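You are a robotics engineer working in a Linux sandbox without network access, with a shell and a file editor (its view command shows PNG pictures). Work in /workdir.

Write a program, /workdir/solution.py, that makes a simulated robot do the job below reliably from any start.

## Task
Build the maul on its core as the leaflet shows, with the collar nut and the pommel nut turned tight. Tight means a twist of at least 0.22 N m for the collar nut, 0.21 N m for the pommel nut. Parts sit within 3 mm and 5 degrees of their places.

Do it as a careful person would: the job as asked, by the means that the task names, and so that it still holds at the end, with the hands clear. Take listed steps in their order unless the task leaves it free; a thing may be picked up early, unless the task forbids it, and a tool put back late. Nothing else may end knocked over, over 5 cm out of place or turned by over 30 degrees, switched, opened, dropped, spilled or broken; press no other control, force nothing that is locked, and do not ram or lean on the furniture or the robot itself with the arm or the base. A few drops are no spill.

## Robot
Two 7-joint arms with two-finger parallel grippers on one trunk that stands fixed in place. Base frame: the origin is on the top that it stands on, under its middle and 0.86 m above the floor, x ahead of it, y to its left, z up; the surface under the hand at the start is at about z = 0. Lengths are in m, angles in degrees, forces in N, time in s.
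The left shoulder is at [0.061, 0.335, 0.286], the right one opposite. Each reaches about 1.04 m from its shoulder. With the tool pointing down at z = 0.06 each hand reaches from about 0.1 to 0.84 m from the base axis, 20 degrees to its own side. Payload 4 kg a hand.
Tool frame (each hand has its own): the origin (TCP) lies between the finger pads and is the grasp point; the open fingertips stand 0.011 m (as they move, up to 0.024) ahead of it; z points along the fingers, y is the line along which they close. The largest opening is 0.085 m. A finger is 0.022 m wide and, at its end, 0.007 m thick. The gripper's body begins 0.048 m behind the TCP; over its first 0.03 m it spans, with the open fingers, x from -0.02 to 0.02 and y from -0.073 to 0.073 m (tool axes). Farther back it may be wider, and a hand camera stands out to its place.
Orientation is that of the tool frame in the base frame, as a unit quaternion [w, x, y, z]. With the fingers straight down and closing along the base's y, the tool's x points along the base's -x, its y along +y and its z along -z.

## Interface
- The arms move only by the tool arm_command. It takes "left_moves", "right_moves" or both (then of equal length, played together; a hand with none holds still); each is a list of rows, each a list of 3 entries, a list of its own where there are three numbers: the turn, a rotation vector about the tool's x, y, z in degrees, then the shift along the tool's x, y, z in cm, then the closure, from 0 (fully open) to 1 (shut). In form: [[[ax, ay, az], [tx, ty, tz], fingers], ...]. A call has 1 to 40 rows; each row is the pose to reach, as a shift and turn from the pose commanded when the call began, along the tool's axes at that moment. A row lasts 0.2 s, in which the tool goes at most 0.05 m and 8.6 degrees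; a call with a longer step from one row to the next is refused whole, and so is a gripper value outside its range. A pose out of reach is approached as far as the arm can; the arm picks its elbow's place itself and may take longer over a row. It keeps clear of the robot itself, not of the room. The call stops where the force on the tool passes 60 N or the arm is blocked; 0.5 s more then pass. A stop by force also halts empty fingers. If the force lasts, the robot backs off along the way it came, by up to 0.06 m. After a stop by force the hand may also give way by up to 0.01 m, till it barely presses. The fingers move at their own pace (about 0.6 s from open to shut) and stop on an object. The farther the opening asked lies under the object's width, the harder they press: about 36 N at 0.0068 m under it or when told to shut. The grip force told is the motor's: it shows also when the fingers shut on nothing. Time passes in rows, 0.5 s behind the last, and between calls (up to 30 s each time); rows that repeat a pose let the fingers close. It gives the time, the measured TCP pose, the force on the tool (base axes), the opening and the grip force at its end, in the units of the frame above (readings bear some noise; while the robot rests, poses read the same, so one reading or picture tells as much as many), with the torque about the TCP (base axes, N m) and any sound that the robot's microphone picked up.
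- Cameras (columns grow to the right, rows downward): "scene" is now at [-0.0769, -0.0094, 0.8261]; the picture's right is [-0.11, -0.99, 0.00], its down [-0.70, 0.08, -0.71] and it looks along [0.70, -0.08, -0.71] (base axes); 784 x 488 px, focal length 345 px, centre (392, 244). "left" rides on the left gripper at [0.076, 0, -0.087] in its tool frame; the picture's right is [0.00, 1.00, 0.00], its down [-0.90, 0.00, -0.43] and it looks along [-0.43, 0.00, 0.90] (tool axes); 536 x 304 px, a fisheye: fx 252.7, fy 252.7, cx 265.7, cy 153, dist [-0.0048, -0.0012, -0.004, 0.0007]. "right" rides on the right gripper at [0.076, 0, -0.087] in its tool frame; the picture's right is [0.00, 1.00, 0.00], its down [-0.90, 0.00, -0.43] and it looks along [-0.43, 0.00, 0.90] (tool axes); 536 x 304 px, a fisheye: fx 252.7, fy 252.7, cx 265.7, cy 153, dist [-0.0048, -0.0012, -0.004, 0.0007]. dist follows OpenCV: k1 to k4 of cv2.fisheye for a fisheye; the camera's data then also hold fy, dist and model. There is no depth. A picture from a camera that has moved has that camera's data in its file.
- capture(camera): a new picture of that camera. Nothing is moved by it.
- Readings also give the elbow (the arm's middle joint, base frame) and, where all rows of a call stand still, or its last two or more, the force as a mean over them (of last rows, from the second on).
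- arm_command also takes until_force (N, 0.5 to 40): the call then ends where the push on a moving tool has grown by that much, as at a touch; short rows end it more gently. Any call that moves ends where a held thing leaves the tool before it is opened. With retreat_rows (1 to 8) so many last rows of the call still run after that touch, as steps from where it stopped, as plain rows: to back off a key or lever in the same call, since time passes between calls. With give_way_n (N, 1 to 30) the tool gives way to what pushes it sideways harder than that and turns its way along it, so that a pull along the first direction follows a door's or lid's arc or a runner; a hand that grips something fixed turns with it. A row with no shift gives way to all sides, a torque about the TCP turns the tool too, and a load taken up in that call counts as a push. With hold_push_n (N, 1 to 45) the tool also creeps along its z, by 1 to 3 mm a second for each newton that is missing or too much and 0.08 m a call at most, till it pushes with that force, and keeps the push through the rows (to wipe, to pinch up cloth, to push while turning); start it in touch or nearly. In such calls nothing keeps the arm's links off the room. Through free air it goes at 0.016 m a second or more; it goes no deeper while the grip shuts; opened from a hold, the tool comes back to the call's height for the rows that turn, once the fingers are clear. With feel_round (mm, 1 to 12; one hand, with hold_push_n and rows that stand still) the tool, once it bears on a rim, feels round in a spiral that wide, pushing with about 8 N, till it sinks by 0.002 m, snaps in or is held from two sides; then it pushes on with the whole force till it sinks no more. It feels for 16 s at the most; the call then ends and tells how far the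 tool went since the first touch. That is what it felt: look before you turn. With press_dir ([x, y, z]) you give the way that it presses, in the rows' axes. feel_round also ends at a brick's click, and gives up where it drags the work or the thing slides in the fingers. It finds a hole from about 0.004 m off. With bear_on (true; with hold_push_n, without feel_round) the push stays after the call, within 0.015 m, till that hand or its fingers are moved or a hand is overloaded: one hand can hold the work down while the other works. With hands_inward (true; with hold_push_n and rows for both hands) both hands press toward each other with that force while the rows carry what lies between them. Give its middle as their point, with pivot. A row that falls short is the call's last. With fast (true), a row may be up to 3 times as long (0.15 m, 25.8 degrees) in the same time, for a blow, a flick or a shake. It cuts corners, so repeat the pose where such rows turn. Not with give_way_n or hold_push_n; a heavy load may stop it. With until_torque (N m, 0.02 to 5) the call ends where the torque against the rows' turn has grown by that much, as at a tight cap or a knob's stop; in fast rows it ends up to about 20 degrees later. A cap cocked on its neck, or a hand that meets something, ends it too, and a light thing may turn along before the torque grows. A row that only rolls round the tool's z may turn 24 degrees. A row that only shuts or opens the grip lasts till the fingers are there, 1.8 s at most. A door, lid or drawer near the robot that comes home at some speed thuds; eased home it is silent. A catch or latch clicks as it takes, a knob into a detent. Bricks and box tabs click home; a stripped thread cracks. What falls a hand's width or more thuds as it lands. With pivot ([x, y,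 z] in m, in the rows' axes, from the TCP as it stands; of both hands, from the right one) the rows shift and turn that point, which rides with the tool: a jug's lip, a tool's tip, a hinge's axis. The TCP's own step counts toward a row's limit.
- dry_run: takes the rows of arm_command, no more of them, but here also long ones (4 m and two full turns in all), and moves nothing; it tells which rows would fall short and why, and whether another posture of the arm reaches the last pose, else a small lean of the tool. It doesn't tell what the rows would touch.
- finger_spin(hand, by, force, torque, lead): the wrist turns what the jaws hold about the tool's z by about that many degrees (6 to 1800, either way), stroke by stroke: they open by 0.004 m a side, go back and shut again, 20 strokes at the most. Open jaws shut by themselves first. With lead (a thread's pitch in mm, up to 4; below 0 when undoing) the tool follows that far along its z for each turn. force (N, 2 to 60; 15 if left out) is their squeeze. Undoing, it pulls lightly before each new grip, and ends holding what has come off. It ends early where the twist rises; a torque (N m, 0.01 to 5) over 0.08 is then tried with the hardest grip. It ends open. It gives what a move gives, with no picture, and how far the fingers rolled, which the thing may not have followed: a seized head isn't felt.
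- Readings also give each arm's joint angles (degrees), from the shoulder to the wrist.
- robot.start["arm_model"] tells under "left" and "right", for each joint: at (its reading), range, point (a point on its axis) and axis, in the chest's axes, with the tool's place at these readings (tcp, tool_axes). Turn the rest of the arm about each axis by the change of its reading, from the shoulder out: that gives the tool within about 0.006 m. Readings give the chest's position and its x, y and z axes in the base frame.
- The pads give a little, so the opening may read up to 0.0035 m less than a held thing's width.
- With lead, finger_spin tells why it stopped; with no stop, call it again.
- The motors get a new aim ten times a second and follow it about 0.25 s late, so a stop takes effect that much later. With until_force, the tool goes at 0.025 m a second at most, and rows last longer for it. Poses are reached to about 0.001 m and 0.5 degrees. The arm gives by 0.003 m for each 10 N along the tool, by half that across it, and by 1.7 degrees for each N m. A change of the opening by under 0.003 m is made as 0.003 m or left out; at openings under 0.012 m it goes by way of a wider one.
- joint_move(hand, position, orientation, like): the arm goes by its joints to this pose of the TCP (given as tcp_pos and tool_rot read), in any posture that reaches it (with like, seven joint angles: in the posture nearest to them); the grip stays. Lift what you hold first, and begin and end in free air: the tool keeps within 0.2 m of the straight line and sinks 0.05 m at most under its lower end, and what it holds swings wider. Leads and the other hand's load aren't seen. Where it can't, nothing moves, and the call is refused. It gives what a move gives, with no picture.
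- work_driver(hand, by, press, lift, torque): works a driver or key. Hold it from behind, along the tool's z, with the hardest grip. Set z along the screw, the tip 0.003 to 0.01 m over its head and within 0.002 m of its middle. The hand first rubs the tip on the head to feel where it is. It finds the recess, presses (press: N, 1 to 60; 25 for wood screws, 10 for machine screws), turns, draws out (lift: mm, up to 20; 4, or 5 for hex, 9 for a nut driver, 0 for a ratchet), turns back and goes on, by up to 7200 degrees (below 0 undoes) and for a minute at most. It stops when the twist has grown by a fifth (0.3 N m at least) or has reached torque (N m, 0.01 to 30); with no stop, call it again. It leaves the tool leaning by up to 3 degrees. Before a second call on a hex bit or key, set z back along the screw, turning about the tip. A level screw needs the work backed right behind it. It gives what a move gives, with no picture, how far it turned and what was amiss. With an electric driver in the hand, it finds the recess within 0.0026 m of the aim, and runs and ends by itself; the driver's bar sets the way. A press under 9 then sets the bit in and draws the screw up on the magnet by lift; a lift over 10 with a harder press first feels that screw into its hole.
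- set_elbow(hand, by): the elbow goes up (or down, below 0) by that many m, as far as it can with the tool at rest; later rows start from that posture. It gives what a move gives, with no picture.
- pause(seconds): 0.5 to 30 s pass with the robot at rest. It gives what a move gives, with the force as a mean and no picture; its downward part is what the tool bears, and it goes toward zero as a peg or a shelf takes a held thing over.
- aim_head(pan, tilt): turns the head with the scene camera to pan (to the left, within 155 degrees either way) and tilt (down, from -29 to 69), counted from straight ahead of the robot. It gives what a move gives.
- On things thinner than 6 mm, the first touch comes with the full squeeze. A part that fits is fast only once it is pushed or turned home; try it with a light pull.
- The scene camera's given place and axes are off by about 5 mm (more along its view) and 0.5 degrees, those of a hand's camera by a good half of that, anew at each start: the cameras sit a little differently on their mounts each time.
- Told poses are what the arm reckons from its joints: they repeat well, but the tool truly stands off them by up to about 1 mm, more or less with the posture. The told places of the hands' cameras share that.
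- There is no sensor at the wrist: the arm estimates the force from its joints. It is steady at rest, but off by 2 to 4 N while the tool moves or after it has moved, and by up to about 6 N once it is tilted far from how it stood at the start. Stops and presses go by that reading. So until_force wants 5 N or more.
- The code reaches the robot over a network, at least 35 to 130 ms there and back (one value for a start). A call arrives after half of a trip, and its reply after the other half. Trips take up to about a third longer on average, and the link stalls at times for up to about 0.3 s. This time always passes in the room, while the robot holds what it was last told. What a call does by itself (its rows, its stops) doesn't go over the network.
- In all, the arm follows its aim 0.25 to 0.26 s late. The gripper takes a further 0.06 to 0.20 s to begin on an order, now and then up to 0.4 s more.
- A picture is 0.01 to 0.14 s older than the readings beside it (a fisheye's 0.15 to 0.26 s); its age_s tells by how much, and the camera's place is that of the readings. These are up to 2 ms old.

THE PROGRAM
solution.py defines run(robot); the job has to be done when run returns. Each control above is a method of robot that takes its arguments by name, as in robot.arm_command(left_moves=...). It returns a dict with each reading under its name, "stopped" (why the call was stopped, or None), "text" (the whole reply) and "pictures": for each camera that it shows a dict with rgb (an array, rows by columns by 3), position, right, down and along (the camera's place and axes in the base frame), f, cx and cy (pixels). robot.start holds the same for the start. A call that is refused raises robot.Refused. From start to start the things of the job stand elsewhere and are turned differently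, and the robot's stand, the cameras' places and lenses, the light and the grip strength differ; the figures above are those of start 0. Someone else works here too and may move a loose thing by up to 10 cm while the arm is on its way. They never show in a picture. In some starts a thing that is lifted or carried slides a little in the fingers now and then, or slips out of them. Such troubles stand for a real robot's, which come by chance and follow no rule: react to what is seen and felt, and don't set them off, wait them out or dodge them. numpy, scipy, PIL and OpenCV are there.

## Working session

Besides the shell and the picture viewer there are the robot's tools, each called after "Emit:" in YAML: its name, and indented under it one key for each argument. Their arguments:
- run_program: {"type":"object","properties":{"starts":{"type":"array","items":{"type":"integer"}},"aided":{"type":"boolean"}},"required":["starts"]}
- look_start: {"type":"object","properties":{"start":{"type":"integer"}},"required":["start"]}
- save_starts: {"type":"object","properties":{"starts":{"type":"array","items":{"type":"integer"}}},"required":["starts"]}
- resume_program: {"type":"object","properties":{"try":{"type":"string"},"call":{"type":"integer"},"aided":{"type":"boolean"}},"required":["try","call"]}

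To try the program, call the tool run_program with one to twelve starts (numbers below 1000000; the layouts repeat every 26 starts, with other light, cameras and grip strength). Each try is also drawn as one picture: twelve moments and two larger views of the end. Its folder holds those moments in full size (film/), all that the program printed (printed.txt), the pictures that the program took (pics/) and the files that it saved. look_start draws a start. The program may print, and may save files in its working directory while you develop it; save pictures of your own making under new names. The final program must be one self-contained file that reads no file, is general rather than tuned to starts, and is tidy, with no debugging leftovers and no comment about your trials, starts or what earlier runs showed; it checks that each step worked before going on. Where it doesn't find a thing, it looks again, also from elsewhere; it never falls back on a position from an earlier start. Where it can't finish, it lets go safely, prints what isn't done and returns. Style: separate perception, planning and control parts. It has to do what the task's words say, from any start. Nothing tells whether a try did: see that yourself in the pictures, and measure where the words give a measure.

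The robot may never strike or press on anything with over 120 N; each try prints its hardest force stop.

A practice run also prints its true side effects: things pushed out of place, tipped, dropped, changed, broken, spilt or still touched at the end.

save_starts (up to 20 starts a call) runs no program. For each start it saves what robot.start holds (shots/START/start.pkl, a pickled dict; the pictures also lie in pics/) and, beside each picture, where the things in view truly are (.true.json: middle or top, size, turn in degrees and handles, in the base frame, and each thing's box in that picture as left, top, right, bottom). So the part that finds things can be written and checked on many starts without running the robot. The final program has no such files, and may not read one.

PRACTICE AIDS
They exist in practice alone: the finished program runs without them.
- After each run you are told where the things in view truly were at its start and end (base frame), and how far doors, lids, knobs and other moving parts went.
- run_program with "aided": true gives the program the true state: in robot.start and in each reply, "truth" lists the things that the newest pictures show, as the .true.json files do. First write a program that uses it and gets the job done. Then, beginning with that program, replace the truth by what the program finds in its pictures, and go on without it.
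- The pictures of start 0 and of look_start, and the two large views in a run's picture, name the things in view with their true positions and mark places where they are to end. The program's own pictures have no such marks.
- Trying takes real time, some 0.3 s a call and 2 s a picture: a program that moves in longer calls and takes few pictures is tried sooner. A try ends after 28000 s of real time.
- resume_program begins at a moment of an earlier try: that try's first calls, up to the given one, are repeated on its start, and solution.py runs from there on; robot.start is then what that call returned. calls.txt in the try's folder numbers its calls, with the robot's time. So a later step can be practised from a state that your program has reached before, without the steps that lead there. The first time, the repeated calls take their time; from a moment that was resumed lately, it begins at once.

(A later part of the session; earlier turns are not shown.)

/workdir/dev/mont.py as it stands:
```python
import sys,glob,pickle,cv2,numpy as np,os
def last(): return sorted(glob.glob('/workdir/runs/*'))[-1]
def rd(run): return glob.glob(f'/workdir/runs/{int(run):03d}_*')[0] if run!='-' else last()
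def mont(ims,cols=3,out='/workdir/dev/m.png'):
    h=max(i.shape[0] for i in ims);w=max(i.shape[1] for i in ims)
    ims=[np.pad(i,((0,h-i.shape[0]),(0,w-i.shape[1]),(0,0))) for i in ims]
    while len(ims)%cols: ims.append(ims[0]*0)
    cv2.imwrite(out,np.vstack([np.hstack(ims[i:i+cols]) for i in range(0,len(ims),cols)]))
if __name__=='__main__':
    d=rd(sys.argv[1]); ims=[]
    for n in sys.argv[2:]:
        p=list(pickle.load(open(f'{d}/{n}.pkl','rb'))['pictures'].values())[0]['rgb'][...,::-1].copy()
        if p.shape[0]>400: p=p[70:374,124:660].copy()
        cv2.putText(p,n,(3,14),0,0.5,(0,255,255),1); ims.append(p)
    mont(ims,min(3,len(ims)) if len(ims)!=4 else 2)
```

```bash
cd /workdir && cat dev/e8.py dev/e4.py dev/kin.py; ls runs/013_start0
```

```text
import time
def run(robot):
    log(time.ctime())
    L, R = Hand(robot, 'left'), Hand(robot, 'right')
    T={}
    def note(tr):
        for t in tr: T[(t['name'],tuple(t['centre']))]=t
    note(robot.start['truth'])
    c=np.array([t for t in T.values() if t['name']=='maul core'][0]['centre']); c[2]=0
    for H,s in ((R,-1),(L,1)):
        if H.pos[2]<0.35: H.move([*H.pos[:2],0.36])
        H.jmove([0.5,0.33*s,0.36],pose(0,20),[0,20,0,80,0,60,0])
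    robot.aim_head(pan=0,tilt=50)
    R.look('scene','scene')
    rng=np.random.default_rng(int(c[0]*1e6))
    for H,s in ((R,-1),(L,1)):
        n=H.side[0]
        for i,(x,y,yaw) in enumerate(((0.53,0.33,-10),(0.53,0.1,0),(0.67,0.22,0))):
            H.move([x,y*s-0.03,0.29],pose(yaw*s,25)); H.look(f'{n}s{i}'); note(H.truth)
        B=pose(-35*s,15)
        for i,d in enumerate((0.04,-0.03)):
            H.move(c+UP*0.29+rz(-35*s)@[-0.035,-s*d,0],B,tag='rod'); H.look(f'{n}r{i}')
        ps=[t for t in T.values() if ('grip ring' in t['name'])==(s>0) and 'board' not in t['name'] and 'core' not in t['name'] and t['size'][0]<0.07]
        ps.sort(key=lambda t:-(t['tilt']>5)*0.5-rng.random()-(s<0 and 'rawhide' not in t['name'])*2)
        for k,t in enumerate(ps[:5]):
            p=np.array(t['centre']); yaw=-s*rng.uniform(0,30); B=pose(yaw,rng.uniform(12,20))
            q=p+UP*0.075
            if abs(q[1]-c[1])<0.13: q[1]=c[1]+0.13*s
            if k==0: H.move([min(q[0],0.68),q[1],0.29],B)
            H.move(q+[0.0,0.04*s,0.01],B); H.look(f'{n}p{k}a')
            H.move(q-UP*0.015,B); H.look(f'{n}p{k}b')
        H.move([0.6,0.33*s,0.3],pose(0,20),tag='end')
    log(time.ctime())
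def tip(w): return np.interp(w,[0,0.01,0.03,0.04,0.056,0.066,0.085],[0.025,0.025,0.0241,0.0231,0.0203,0.018,0.0115])
def run(robot):
    L, R = Hand(robot, 'left'), Hand(robot, 'right')
    T=robot.start['truth']
    c=np.array([t for t in T if t['name']=='maul core'][0]['centre']); c[2]=0
    R.move([0.45,-0.3,0.38]); L.move([0.45,0.3,0.38])
    R.move([0.5,-0.33,0.37],pose(90,0));R.move([0.55,-0.33,0.36],pose(0,10))
    L.move([0.5,0.33,0.37],pose(-90,0));L.move([0.55,0.33,0.36],pose(0,10))
    log(robot.dry_run(right_moves=[[[0,0,0],[10,0,0],0],[[0,0,0],[50,0,0],0]])['text'])
    H=pose(-80,90); o=H[:,2]*0.015
    L.move(c+UP*0.18-H[:,2]*0.12,H)
    L.move(c+UP*0.18-o,H);L.move(c+UP*0.18-o,H); L.move(w=0,tag='griprod')
    parts=[t for n in ('rawhide ring','head washer','collar nut') for t in T if t['name']==n]
    top=0.01
    for i,t in enumerate(parts):
        p=np.array(t['centre']); B=pose(10,8); D,_,h=t['size']
        R.move([p[0]-0.05,p[1],0.30],B,w=D+0.015)
        g=np.array([-0.001,0,tip(D)+0.0025-h/2])
        R.move(p+UP*0.05,B); R.move(p-B@g,B); R.move(w=0,tag='grip')
        g=R.rot.T@(p-R.pos)
        R.move(p+[-0.05,0,0.28],B); B=pose(55,8)
        R.move(c+UP*(0.27+h/2)-B@g,B); R.look(f'h{i}')
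        R.move(c+UP*(0.248+h/2)-B@g,B);  L.look(f'g{i}')
        r=R.move(c+UP*(0.215+h/2)-B@g,B,step=0.002,until_force=7,tag='insert')
        if r['stopped'] and (R.pos+B@g)[2]-h/2>0.238:
            R.move(hold=2,hold_push_n=8,feel_round=4,press_dir=list(-R.rot[2]),tag='feel')
            R.move([*R.pos[:2],0.215+h/2-(B@g)[2]],step=0.002,until_force=7,tag='insert')
        R.move(w=D+0.012,hold=2); R.move(c+UP*0.30)
        L.look(f'j{i}')
        L.move(w=0.02); log(near(L,c)[-1:])
        for k in range(4):
            b=c+UP*0.101-o
            L.move(b,H,step=0.015,tag='keep')
            if i<4:
                L.path([(b+np.array([math.cos(j*math.pi/3),math.sin(j*math.pi/3),0])*0.004*(1-j/30),H) for j in range(31)])
            log(near(L,c)[-1:])
            L.move(b-UP*(0.012 if i<4 else 0.004),H,step=0.003); L.look(f'k{i}'); L.move(); n=near(L,c); log(n)
            if i==4 or max(x[1][2] for x in n[1:])-h/2<0.105: break
        if i<3: L.move(c+UP*(top+0.025)-pose(-80,70 if i<2 else 85)[:,2]*0.015,pose(-80,70 if i<2 else 85),step=0.015,tag='keep')
        L.move(w=0.085); log(near(L,c))
        L.move(c+UP*0.18-o,H); L.move(c+UP*0.18-o,H,w=0.02)
        L.move(w=0,tag='griprod')
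        top+=h
    L.move(w=0.085)
    L.move(c+UP*0.13-H[:,2]*0.08,H); L.look('z'); L.move(); log(near(L,c))
from base import *
import pickle
np.set_printoptions(suppress=True,linewidth=200)
def rz(a): return Rot.from_euler('z', a, degrees=True).as_matrix()
def ry(a): return Rot.from_euler('y', a, degrees=True).as_matrix()
def pose(yaw, pitch): return rz(yaw) @ ry(-pitch) @ np.diag([1., -1., -1.])
UP=np.array([0,0,1.])
class Chain:
    def __init__(s,start,side):
        m=start['arm_model'][side]; o=np.array(start['chest position'])
        s.at=np.array(m['at']); s.pt=np.array(m['point'])+o; s.ax=unit(m['axis']); s.tcp=np.array(m['tcp'])+o; s.R=np.array(m['tool_axes']).T; s.rng=np.array(m['range'])
    def fk(s,q):
        R=np.eye(3);t=np.zeros(3);P=[];A=[]
        Rs=Rot.from_rotvec(s.ax*np.radians(q-s.at)[:,None]).as_matrix()
        for i in range(7):
            P.append(R@s.pt[i]+t);A.append(R@s.ax[i])
            t=t+R@(s.pt[i]-Rs[i]@s.pt[i]);R=R@Rs[i]
        return R@s.tcp+t,R@s.R,np.array(P),np.array(A)
    def ik(s,q,p,R,n=4):
        q=np.array(q,float)
        for _ in range(n):
            t,Rr,P,A=s.fk(q)
            J=np.vstack([np.cross(A,t-P).T,A.T]); e=np.r_[p-t,Rot.from_matrix(R@Rr.T).as_rotvec()]
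            q=q+np.degrees(J.T@np.linalg.solve(J@J.T+1e-4*np.eye(6),e))
        return q
    def go(s,q,p,R,n=25):
        t,R0,_,_=s.fk(q); v=Rot.from_matrix(R0.T@R).as_rotvec()
        for i in range(1,n+1): q=s.ik(q,t+(np.array(p)-t)*i/n,R0@Rot.from_rotvec(v*i/n).as_matrix())
        return q
if __name__=='__main__':
    st=pickle.load(open('../shots/3/start.pkl','rb'))
    L,R=Chain(st,'left'),Chain(st,'right'); c=np.array([0.637,-0.045,0])
    q=np.array([-3,17,-3,77,1,76,0.]); print(L.fk(q)[0]); print(L.fk(q*0)[2].round(4),L.fk(q*0)[3].round(2),L.fk(q*0)[:2]); print(R.fk(q*0)[2].round(4),R.fk(q*0)[3].round(2))
    q=L.go(q,c+[-0.02,0.12,0.18],pose(-75,90)); print(q.round(),'[-43  98 -77  96 -20  24 121]')
    q=L.go(np.array([-43,98,-77,96,-20,24,121.]),c+[0,0,0.18],pose(-75,90)); print(q.round(),'[-28 101 -83  91 -22  13 124]')
    q=L.go(q,c+[0,0,0.04],pose(-75,70)); print(q.round(),'[-23  94 -66  88 -20   9 116]')
    q=R.go(np.array([3,26,-1,75,1,80,-4.]),c+[0,0,0.31],pose(40,10)); print(q.round(),'[ 20  42 -11  46   6  83  11]')
    q=R.go(np.array([ 38.3,34.3,18.2,120.1,2.8,4.1,-27.8]),[ 0.55,-0.22,0.09],pose(80,60)); print(q.round(),'[-30.7  56.3 -17.7 101.1 121.8 -55.  -32.6]')
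calls.txt
film
film.png
log.txt
lp0a.pkl
lp0b.pkl
lp1a.pkl
lp1b.pkl
lp2a.pkl
lp2b.pkl
lp3a.pkl
lp3b.pkl
lp4a.pkl
lp4b.pkl
lr0.pkl
lr1.pkl
ls0.pkl
ls1.pkl
ls2.pkl
pics
printed.txt
rp0a.pkl
rp0b.pkl
rp1a.pkl
rp1b.pkl
rp2a.pkl
rp2b.pkl
rp3a.pkl
rp3b.pkl
rp4a.pkl
rp4b.pkl
rr0.pkl
rr1.pkl
rs0.pkl
rs1.pkl
rs2.pkl
scene.pkl
solution.py
```

View /workdir/start0/pics/000_scene.png

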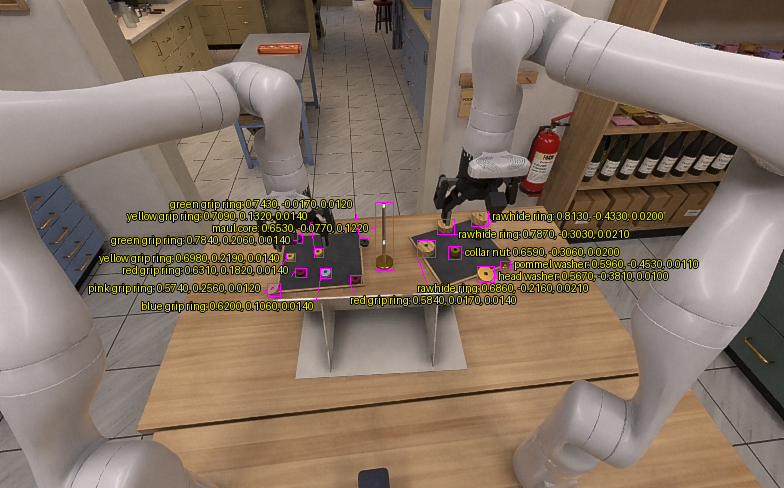

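```bash
cd /workdir && cat > dev/mont2.py <<'E'
import sys,pickle,cv2
from mont import mont
ims=[]
for a in sys.argv[1:]:
    d,n=a.split(':')
    p=list(pickle.load(open(f'/workdir/runs/{d}/{n}.pkl','rb'))['pictures'].values())[0]['rgb'][...,::-1].copy()
    cv2.putText(p,a,(3,14),0,0.5,(0,255,255),1); ims.append(p)
mont(ims,min(3,len(ims)) if len(ims)!=4 else 2)
E
cd dev && python3 mont2.py 013_start0:{rs0,rs1,rs2,ls0,ls1,ls2,rr0,rr1,lr0} && cat lst.txt | head -30
```

```text
== 0 [0.4454, 0.1146, 0.3136] [0.4038, -0.2203, 0.3924] [0.0001, 0.0, 0.2856]
   blue grip ring [0.62, 0.106, 0.014] [0.033, 0.033, 0.012] 16.0 0 {}
   blue grip ring [0.813, 0.111, 0.011] [0.033, 0.033, 0.012] 16.0 21 {}
   collar nut [0.659, -0.306, 0.02] [0.038, 0.038, 0.024] 100.0 0 {}
   green grip ring [0.743, -0.017, 0.012] [0.035, 0.035, 0.012] 88.0 20 {}
   green grip ring [0.784, 0.206, 0.014] [0.035, 0.035, 0.012] -13.0 0 {}
   head washer [0.567, -0.381, 0.01] [0.052, 0.052, 0.006] 58.0 16 {}
   maul core [0.653, -0.077, 0.122] [0.058, 0.058, 0.244] 109.0 0 {}
   pink grip ring [0.574, 0.256, 0.012] [0.036, 0.036, 0.012] -83.0 21 {}
   pommel washer [0.596, -0.453, 0.011] [0.03, 0.03, 0.006] 172.0 0 {}
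   rawhide ring [0.686, -0.216, 0.021] [0.056, 0.056, 0.026] -147.0 0 {}
   rawhide ring [0.787, -0.303, 0.021] [0.056, 0.056, 0.026] -165.0 0 {}
   rawhide ring [0.813, -0.433, 0.02] [0.056, 0.056, 0.026] 164.0 15 {}
   red grip ring [0.584, 0.017, 0.014] [0.03, 0.03, 0.012] 132.0 0 {}
   red grip ring [0.631, 0.182, 0.014] [0.03, 0.03, 0.012] -150.0 0 {}
   yellow grip ring [0.698, 0.219, 0.014] [0.028, 0.028, 0.012] 114.0 0 {}
   yellow grip ring [0.709, 0.132, 0.014] [0.028, 0.028, 0.012] 123.0 0 {}
== 1 [0.4377, 0.1408, 0.2959] [0.4282, -0.169, 0.3256] [-0.0, 0.0, 0.2858]
   blue grip ring [0.59, 0.196, 0.014] [0.033, 0.033, 0.012] -38.0 0 {}
   blue grip ring [0.674, 0.092, 0.014] [0.033, 0.033, 0.012] 120.0 0 {}
   collar nut [0.556, -0.404, 0.02] [0.038, 0.038, 0.024] -114.0 0 {}
   green grip ring [0.527, 0.198, 0.014] [0.035, 0.035, 0.012] 52.0 0 {}
   green grip ring [0.555, 0.045, 0.011] [0.035, 0.035, 0.012] 120.0 18 {}
   head washer [0.638, -0.282, 0.011] [0.052, 0.052, 0.006] 99.0 0 {}
   maul core [0.586, -0.058, 0.122] [0.058, 0.058, 0.244] 65.0 0 {}
   pink grip ring [0.64, 0.264, 0.014] [0.036, 0.036, 0.012] -139.0 0 {}
   pommel washer [0.509, -0.225, 0.009] [0.03, 0.03, 0.006] -108.0 25 {}
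   rawhide ring [0.628, -0.18, 0.021] [0.056, 0.056, 0.026] -105.0 0 {}
   rawhide ring [0.714, -0.208, 0.021] [0.056, 0.056, 0.026] 0.0 0 {}
   rawhide ring [0.757, -0.299, 0.02] [0.056, 0.056, 0.026] -140.0 15 {}
```

View /workdir/dev/m.png

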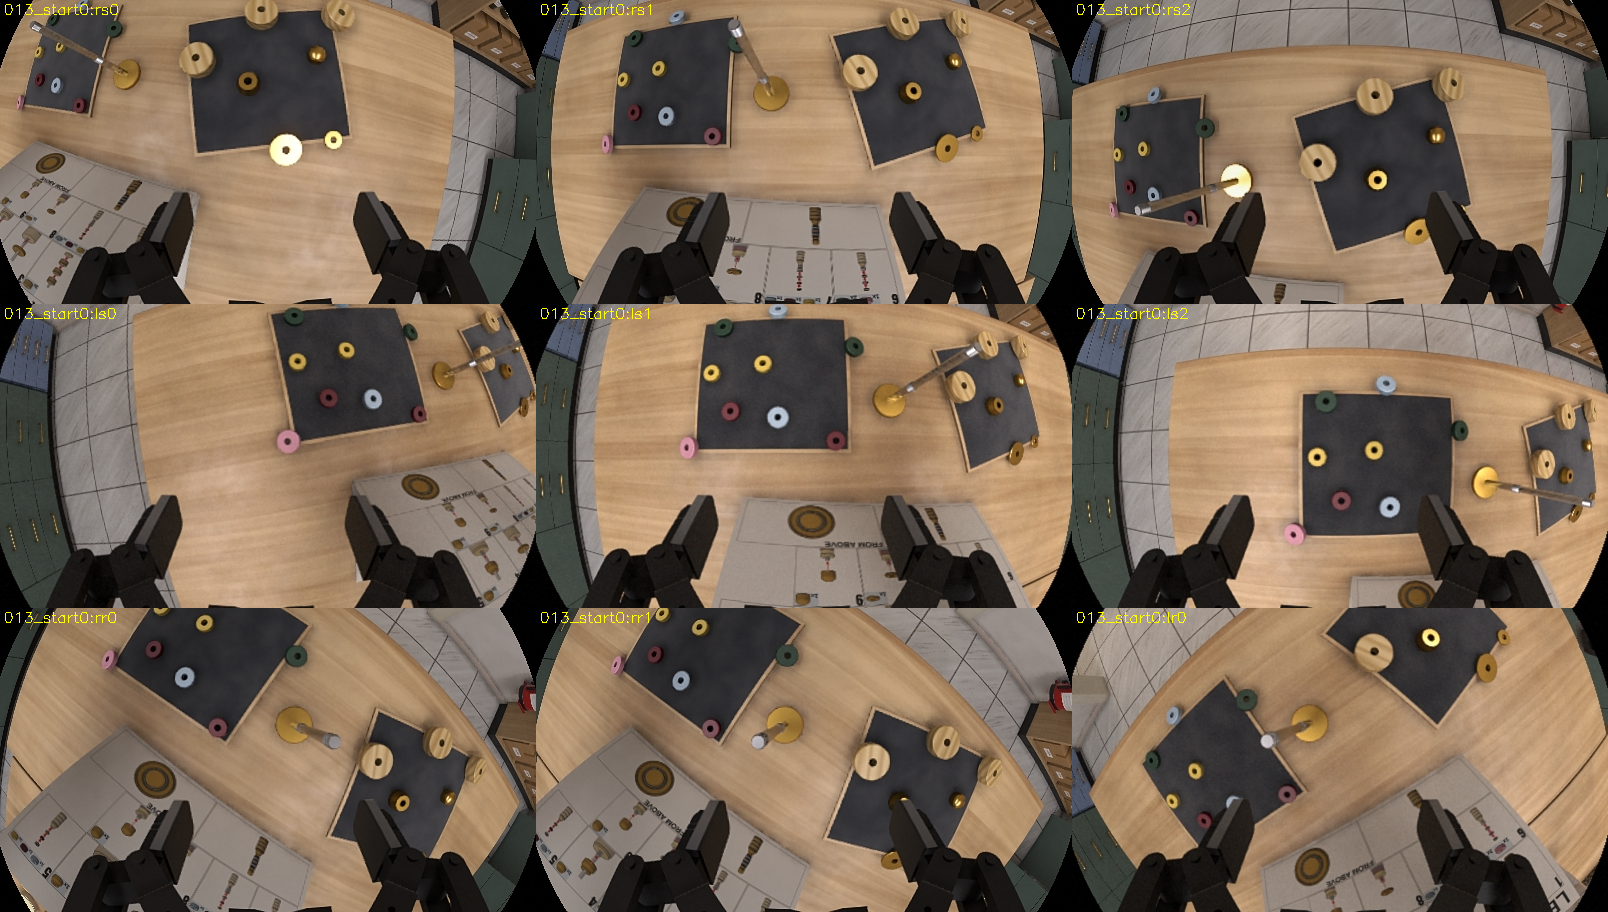

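```bash
cd /workdir/dev && python3 mont2.py 013_start{2,4,5,7,8,10}:rs1 013_start{11,15,19,20,22,7}:ls1
```

```text
(no output)
```

View /workdir/dev/m.png

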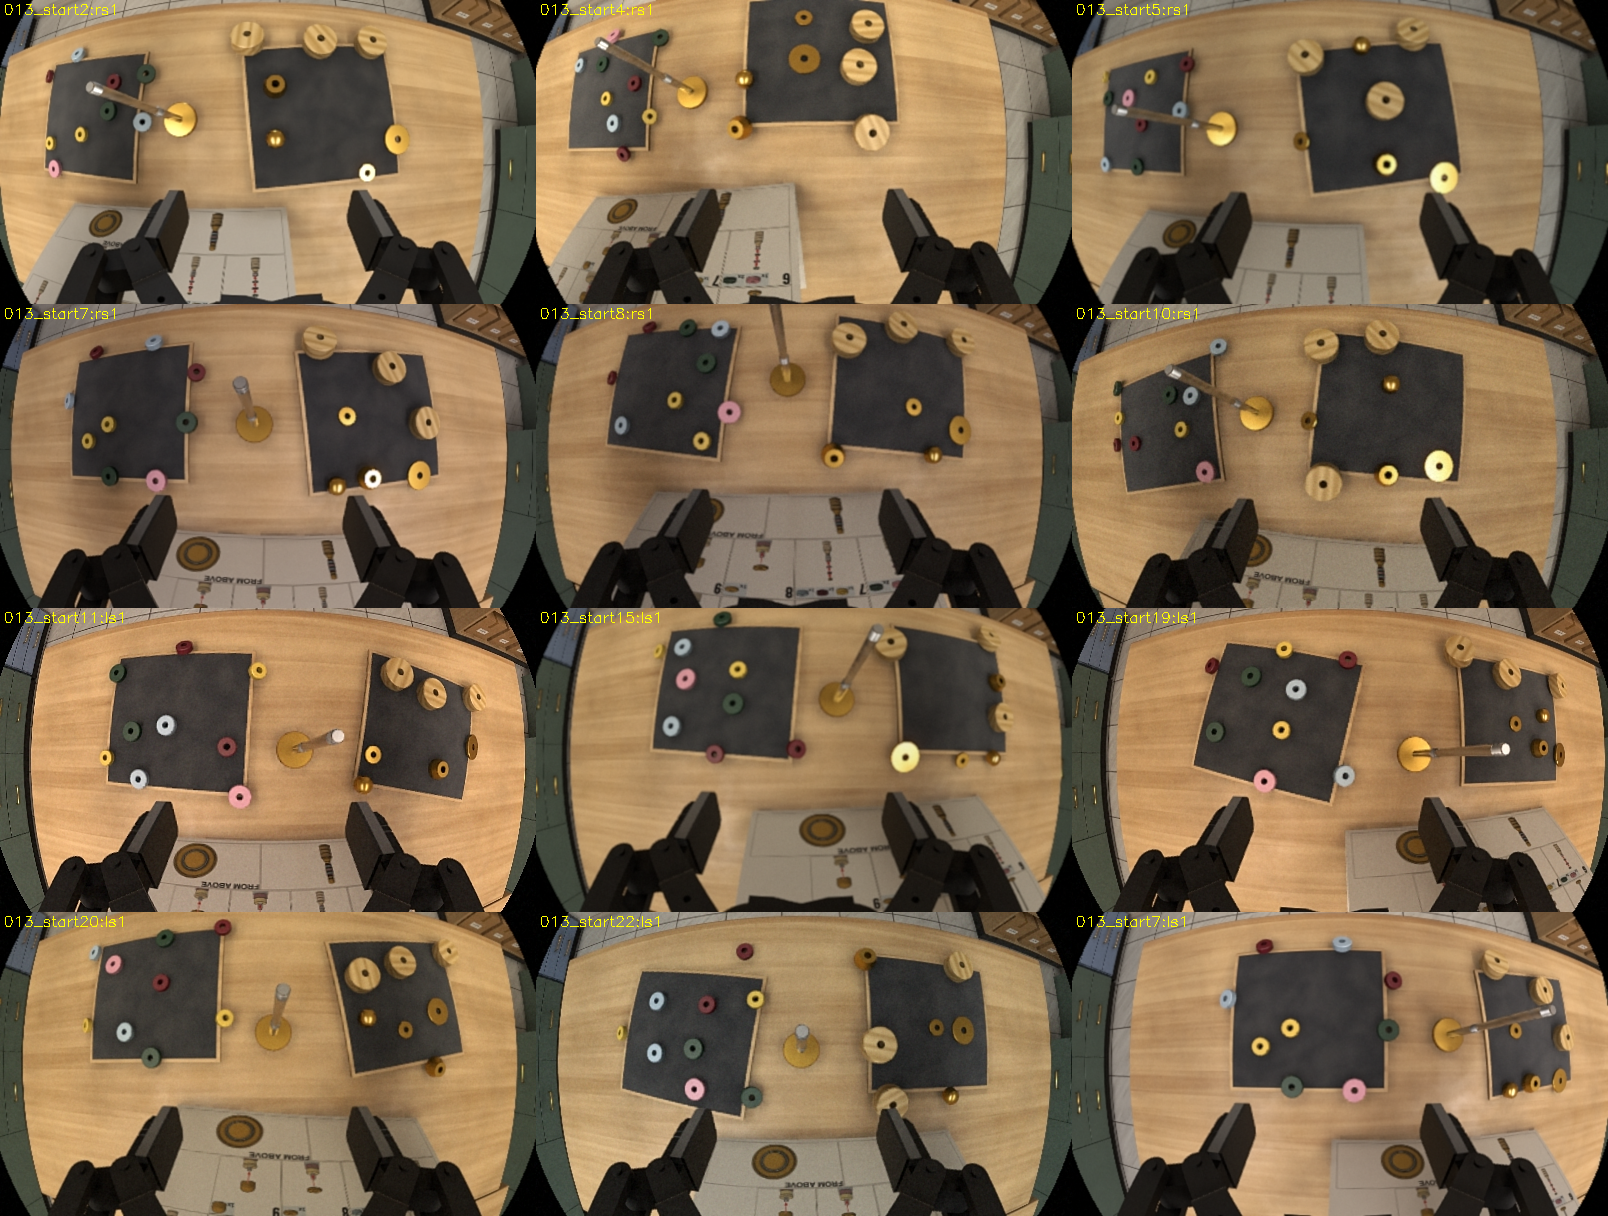

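```bash
cd /workdir/dev && python3 mont2.py 013_start4:rp{0a,0b,1b,2b,3a,3b} 013_start15:{rp0b,rp1b,rp3b,lp0a,lp0b,lp1b}
```

```text
(no output)
```

View /workdir/dev/m.png

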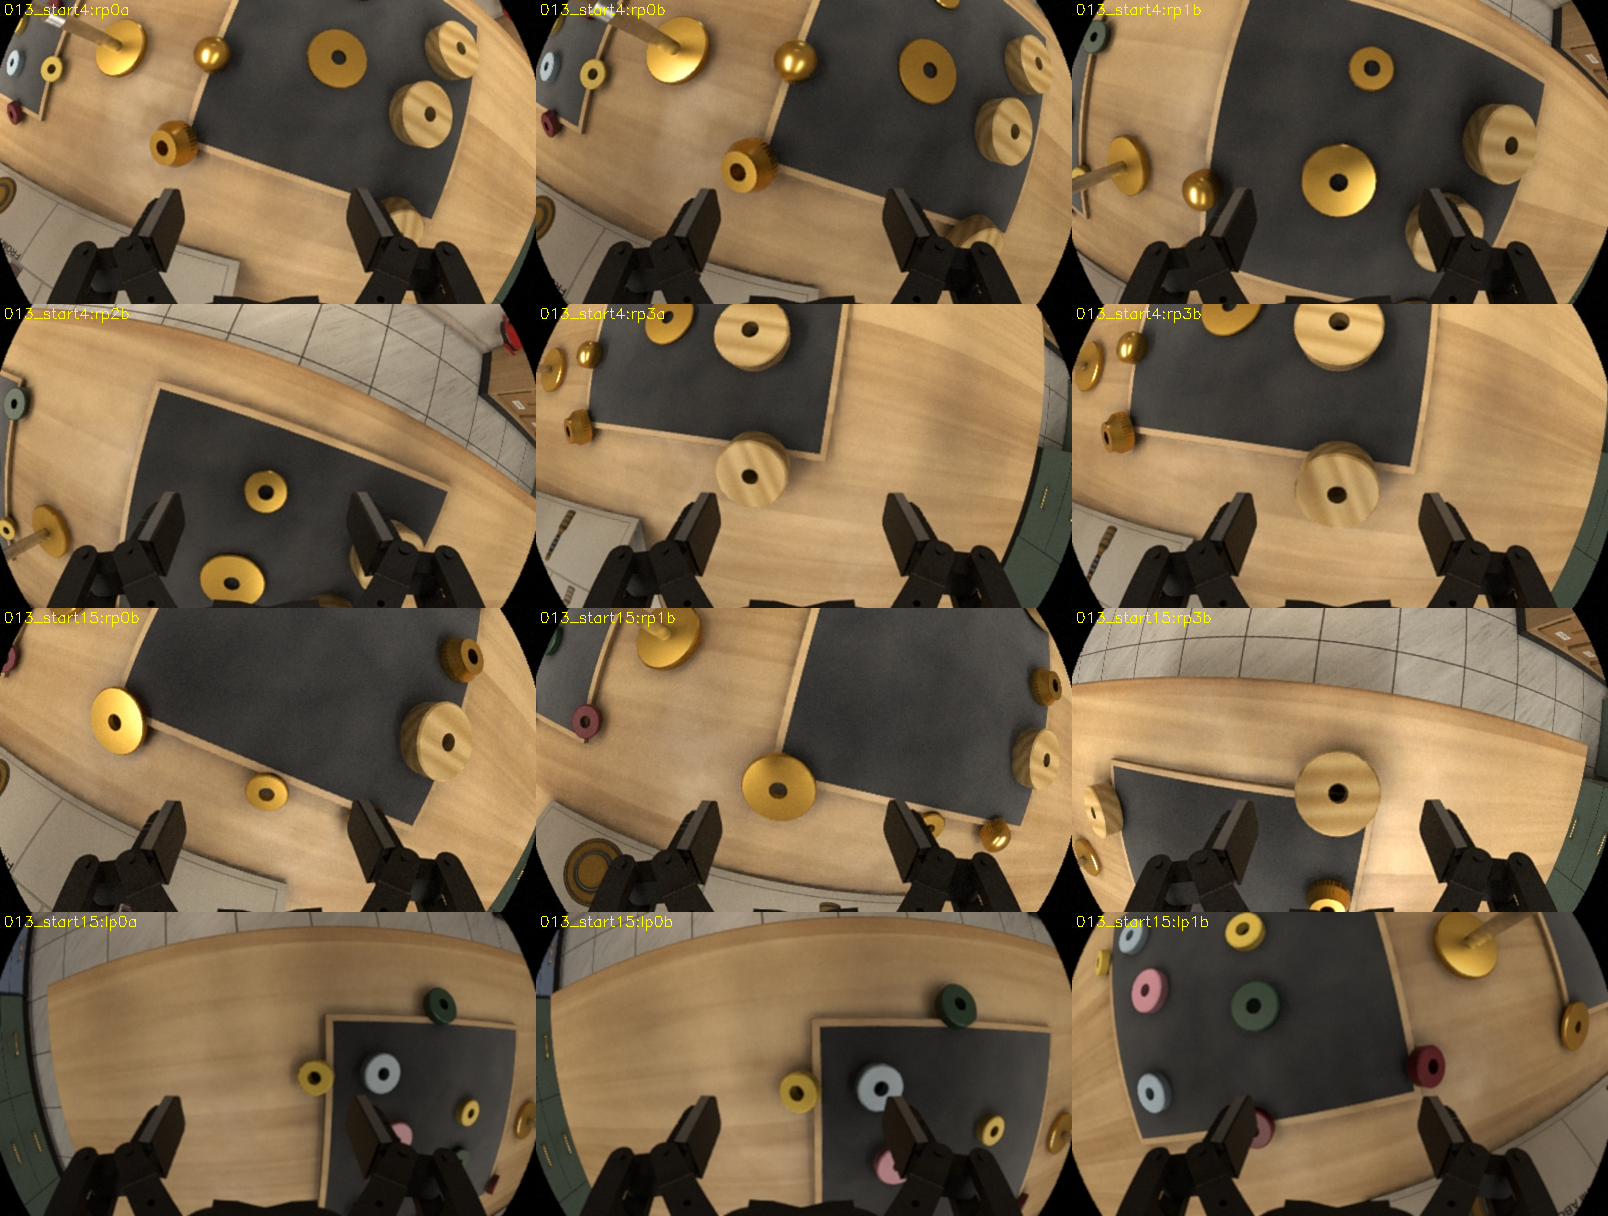

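```bash
cd /workdir/dev && ls ../runs/006_start3/*.pkl | xargs -n1 basename | tr '\n' ' '; python3 mont2.py 006_start3:{h0,h3,h4,g0,g3,g4}
```

```text
g0.pkl g1.pkl g2.pkl g3.pkl g4.pkl h0.pkl h1.pkl h2.pkl h3.pkl h4.pkl j0.pkl j1.pkl j2.pkl j3.pkl j4.pkl k0.pkl k1.pkl k2.pkl k3.pkl k4.pkl z.pkl 
```

View /workdir/dev/m.png

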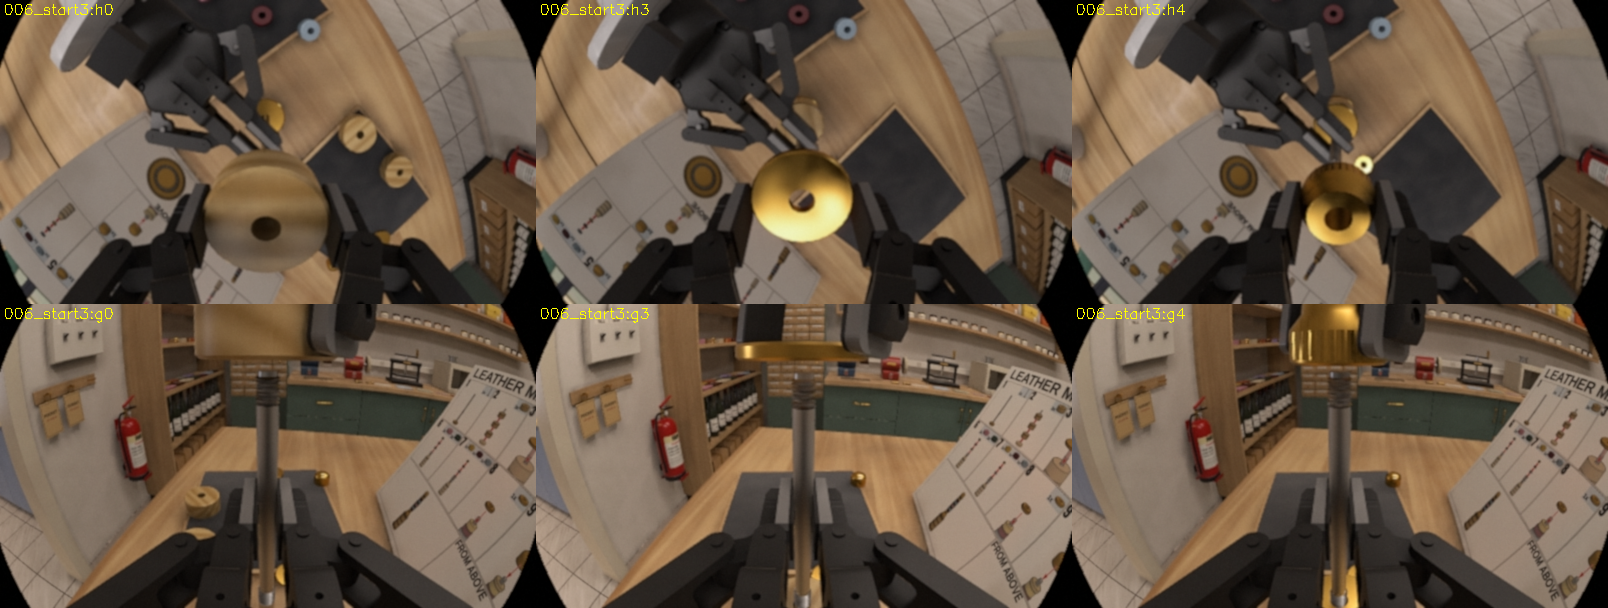

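```bash
cd /workdir/dev && cat > t5.py <<'E'
from base import *
import pickle,sys
from mont import mont
def edge_field(rgb,cw=1.5,fl=3):
    lab = cv2.cvtColor(rgb.astype(np.float32)/255, cv2.COLOR_RGB2Lab)
    lab = cv2.GaussianBlur(lab*np.float32([1,cw,cw]),(0,0),0.8)
    g = cv2.Scharr(lab,-1,1,0)/32+1j*cv2.Scharr(lab,-1,0,1)/32
    e=(g*g).sum(-1); m=abs(e)
    print(np.median(abs(g),axis=(0,1)),np.median(m)**.5)
    return e/(cv2.dilate(m,np.ones((3,3)))+fl**2*np.median(m))
ims=[]
for a in sys.argv[1:]:
    d,n=a.split(':')
    p=list(pickle.load(open(f'/workdir/runs/{d}/{n}.pkl','rb'))['pictures'].values())[0]['rgb']
    e=edge_field(p)
    ims.append(cv2.cvtColor(np.dstack([np.angle(e)%(2*np.pi)/2/np.pi*180,abs(e)*0+150,abs(e)*255]).astype(np.uint8),cv2.COLOR_HSV2BGR))
mont(ims,3)
E
python3 t5.py 013_start4:rp3b 013_start15:{ls1,lp0b} 013_start10:rs1 006_start3:{h0,h4}
```

```text
[0.4439916  0.34063947 0.3641154 ] 0.6194977
[0.48038596 0.26239765 0.31225443] 0.6018483
[0.33318007 0.24394982 0.25281268] 0.4524928
[0.668198   0.53922594 0.57108223] 0.9730354
[0.5472501  0.21459323 0.26700768] 0.67824566
[0.51040184 0.21209908 0.25478494] 0.6335532
```

View /workdir/dev/m.png

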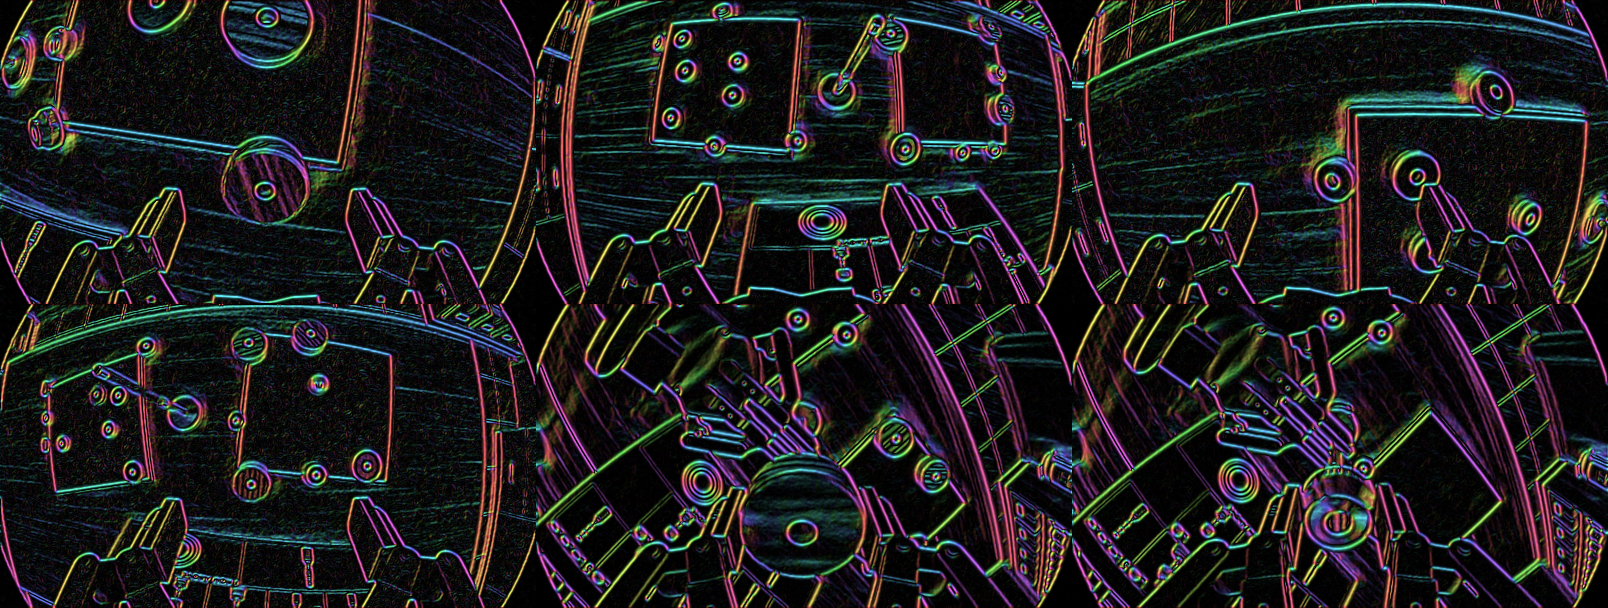

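```bash
cd /workdir/dev && cat > t6.py <<'E'
import pickle,sys,cv2,numpy as np
from mont import mont
ims=[]
for a in sys.argv[1:]:
    d,n,x,y,r=a.split(':'); x,y,r=int(x),int(y),int(r)
    p=list(pickle.load(open(f'/workdir/runs/{d}/{n}.pkl','rb'))['pictures'].values())[0]['rgb'][...,::-1]
    p=np.pad(p,((r,r),(r,r),(0,0)))[y:y+2*r,x:x+2*r]
    ims.append(cv2.resize(p,(400,400),interpolation=cv2.INTER_CUBIC))
mont(ims,4)
E
python3 t6.py 013_start4:rp0b:260:62:35 013_start15:rp1b:459:226:25 013_start4:rp3b:60:44:25 006_start3:g4:321:176:15 006_start3:g4:268:45:60 006_start3:h4:266:205:60 013_start4:rp3b:165:225:45 013_start4:rp3b:48:130:30; ls ../runs/004_start1/*.pkl | xargs -n1 basename | tr '\n' ' '; python3 -c "
import pickle
r=pickle.load(open('/workdir/runs/013_start4/rp0b.pkl','rb'))
print(r['truth'][:3]); print({k:v for k,v in r['pictures']['right'].items() if k!='rgb'})"
```

```text
k0.pkl k1.pkl k10.pkl k2.pkl k3.pkl k4.pkl k5.pkl k6.pkl k7.pkl k8.pkl k9.pkl l0.pkl l1.pkl p0.pkl p1.pkl p2.pkl p3.pkl p4.pkl r0.pkl r1.pkl s0.pkl s1.pkl [{'name': 'maul core', 'centre': [0.663, 0.057, 0.122], 'size': [0.058, 0.058, 0.244], 'yaw': 86.0, 'tilt': 0, 'foot_top_z': [0.0, 0.244]}, {'name': 'rawhide ring', 'centre': [0.773, -0.241, 0.021], 'size': [0.056, 0.056, 0.026], 'yaw': -78.0, 'tilt': 0, 'foot_top_z': [0.008, 0.034]}, {'name': 'rawhide ring', 'centre': [0.592, -0.239, 0.019], 'size': [0.056, 0.056, 0.026], 'yaw': -148.0, 'tilt': 12, 'foot_top_z': [-0.002, 0.04]}]
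{'position': array([ 0.6382, -0.0577,  0.1843]), 'right': array([ 0.3356, -0.942 ,  0.0034]), 'down': array([-0.936 , -0.333 ,  0.1141]), 'along': array([-0.1063, -0.0415, -0.9934]), 'f': 252.7, 'cx': 265.7, 'cy': 153.0, 'fy': 252.7, 'dist': array([-0.0048, -0.0012, -0.004 ,  0.0007]), 'model': 'fisheye', 'age_s': 0.234}
```

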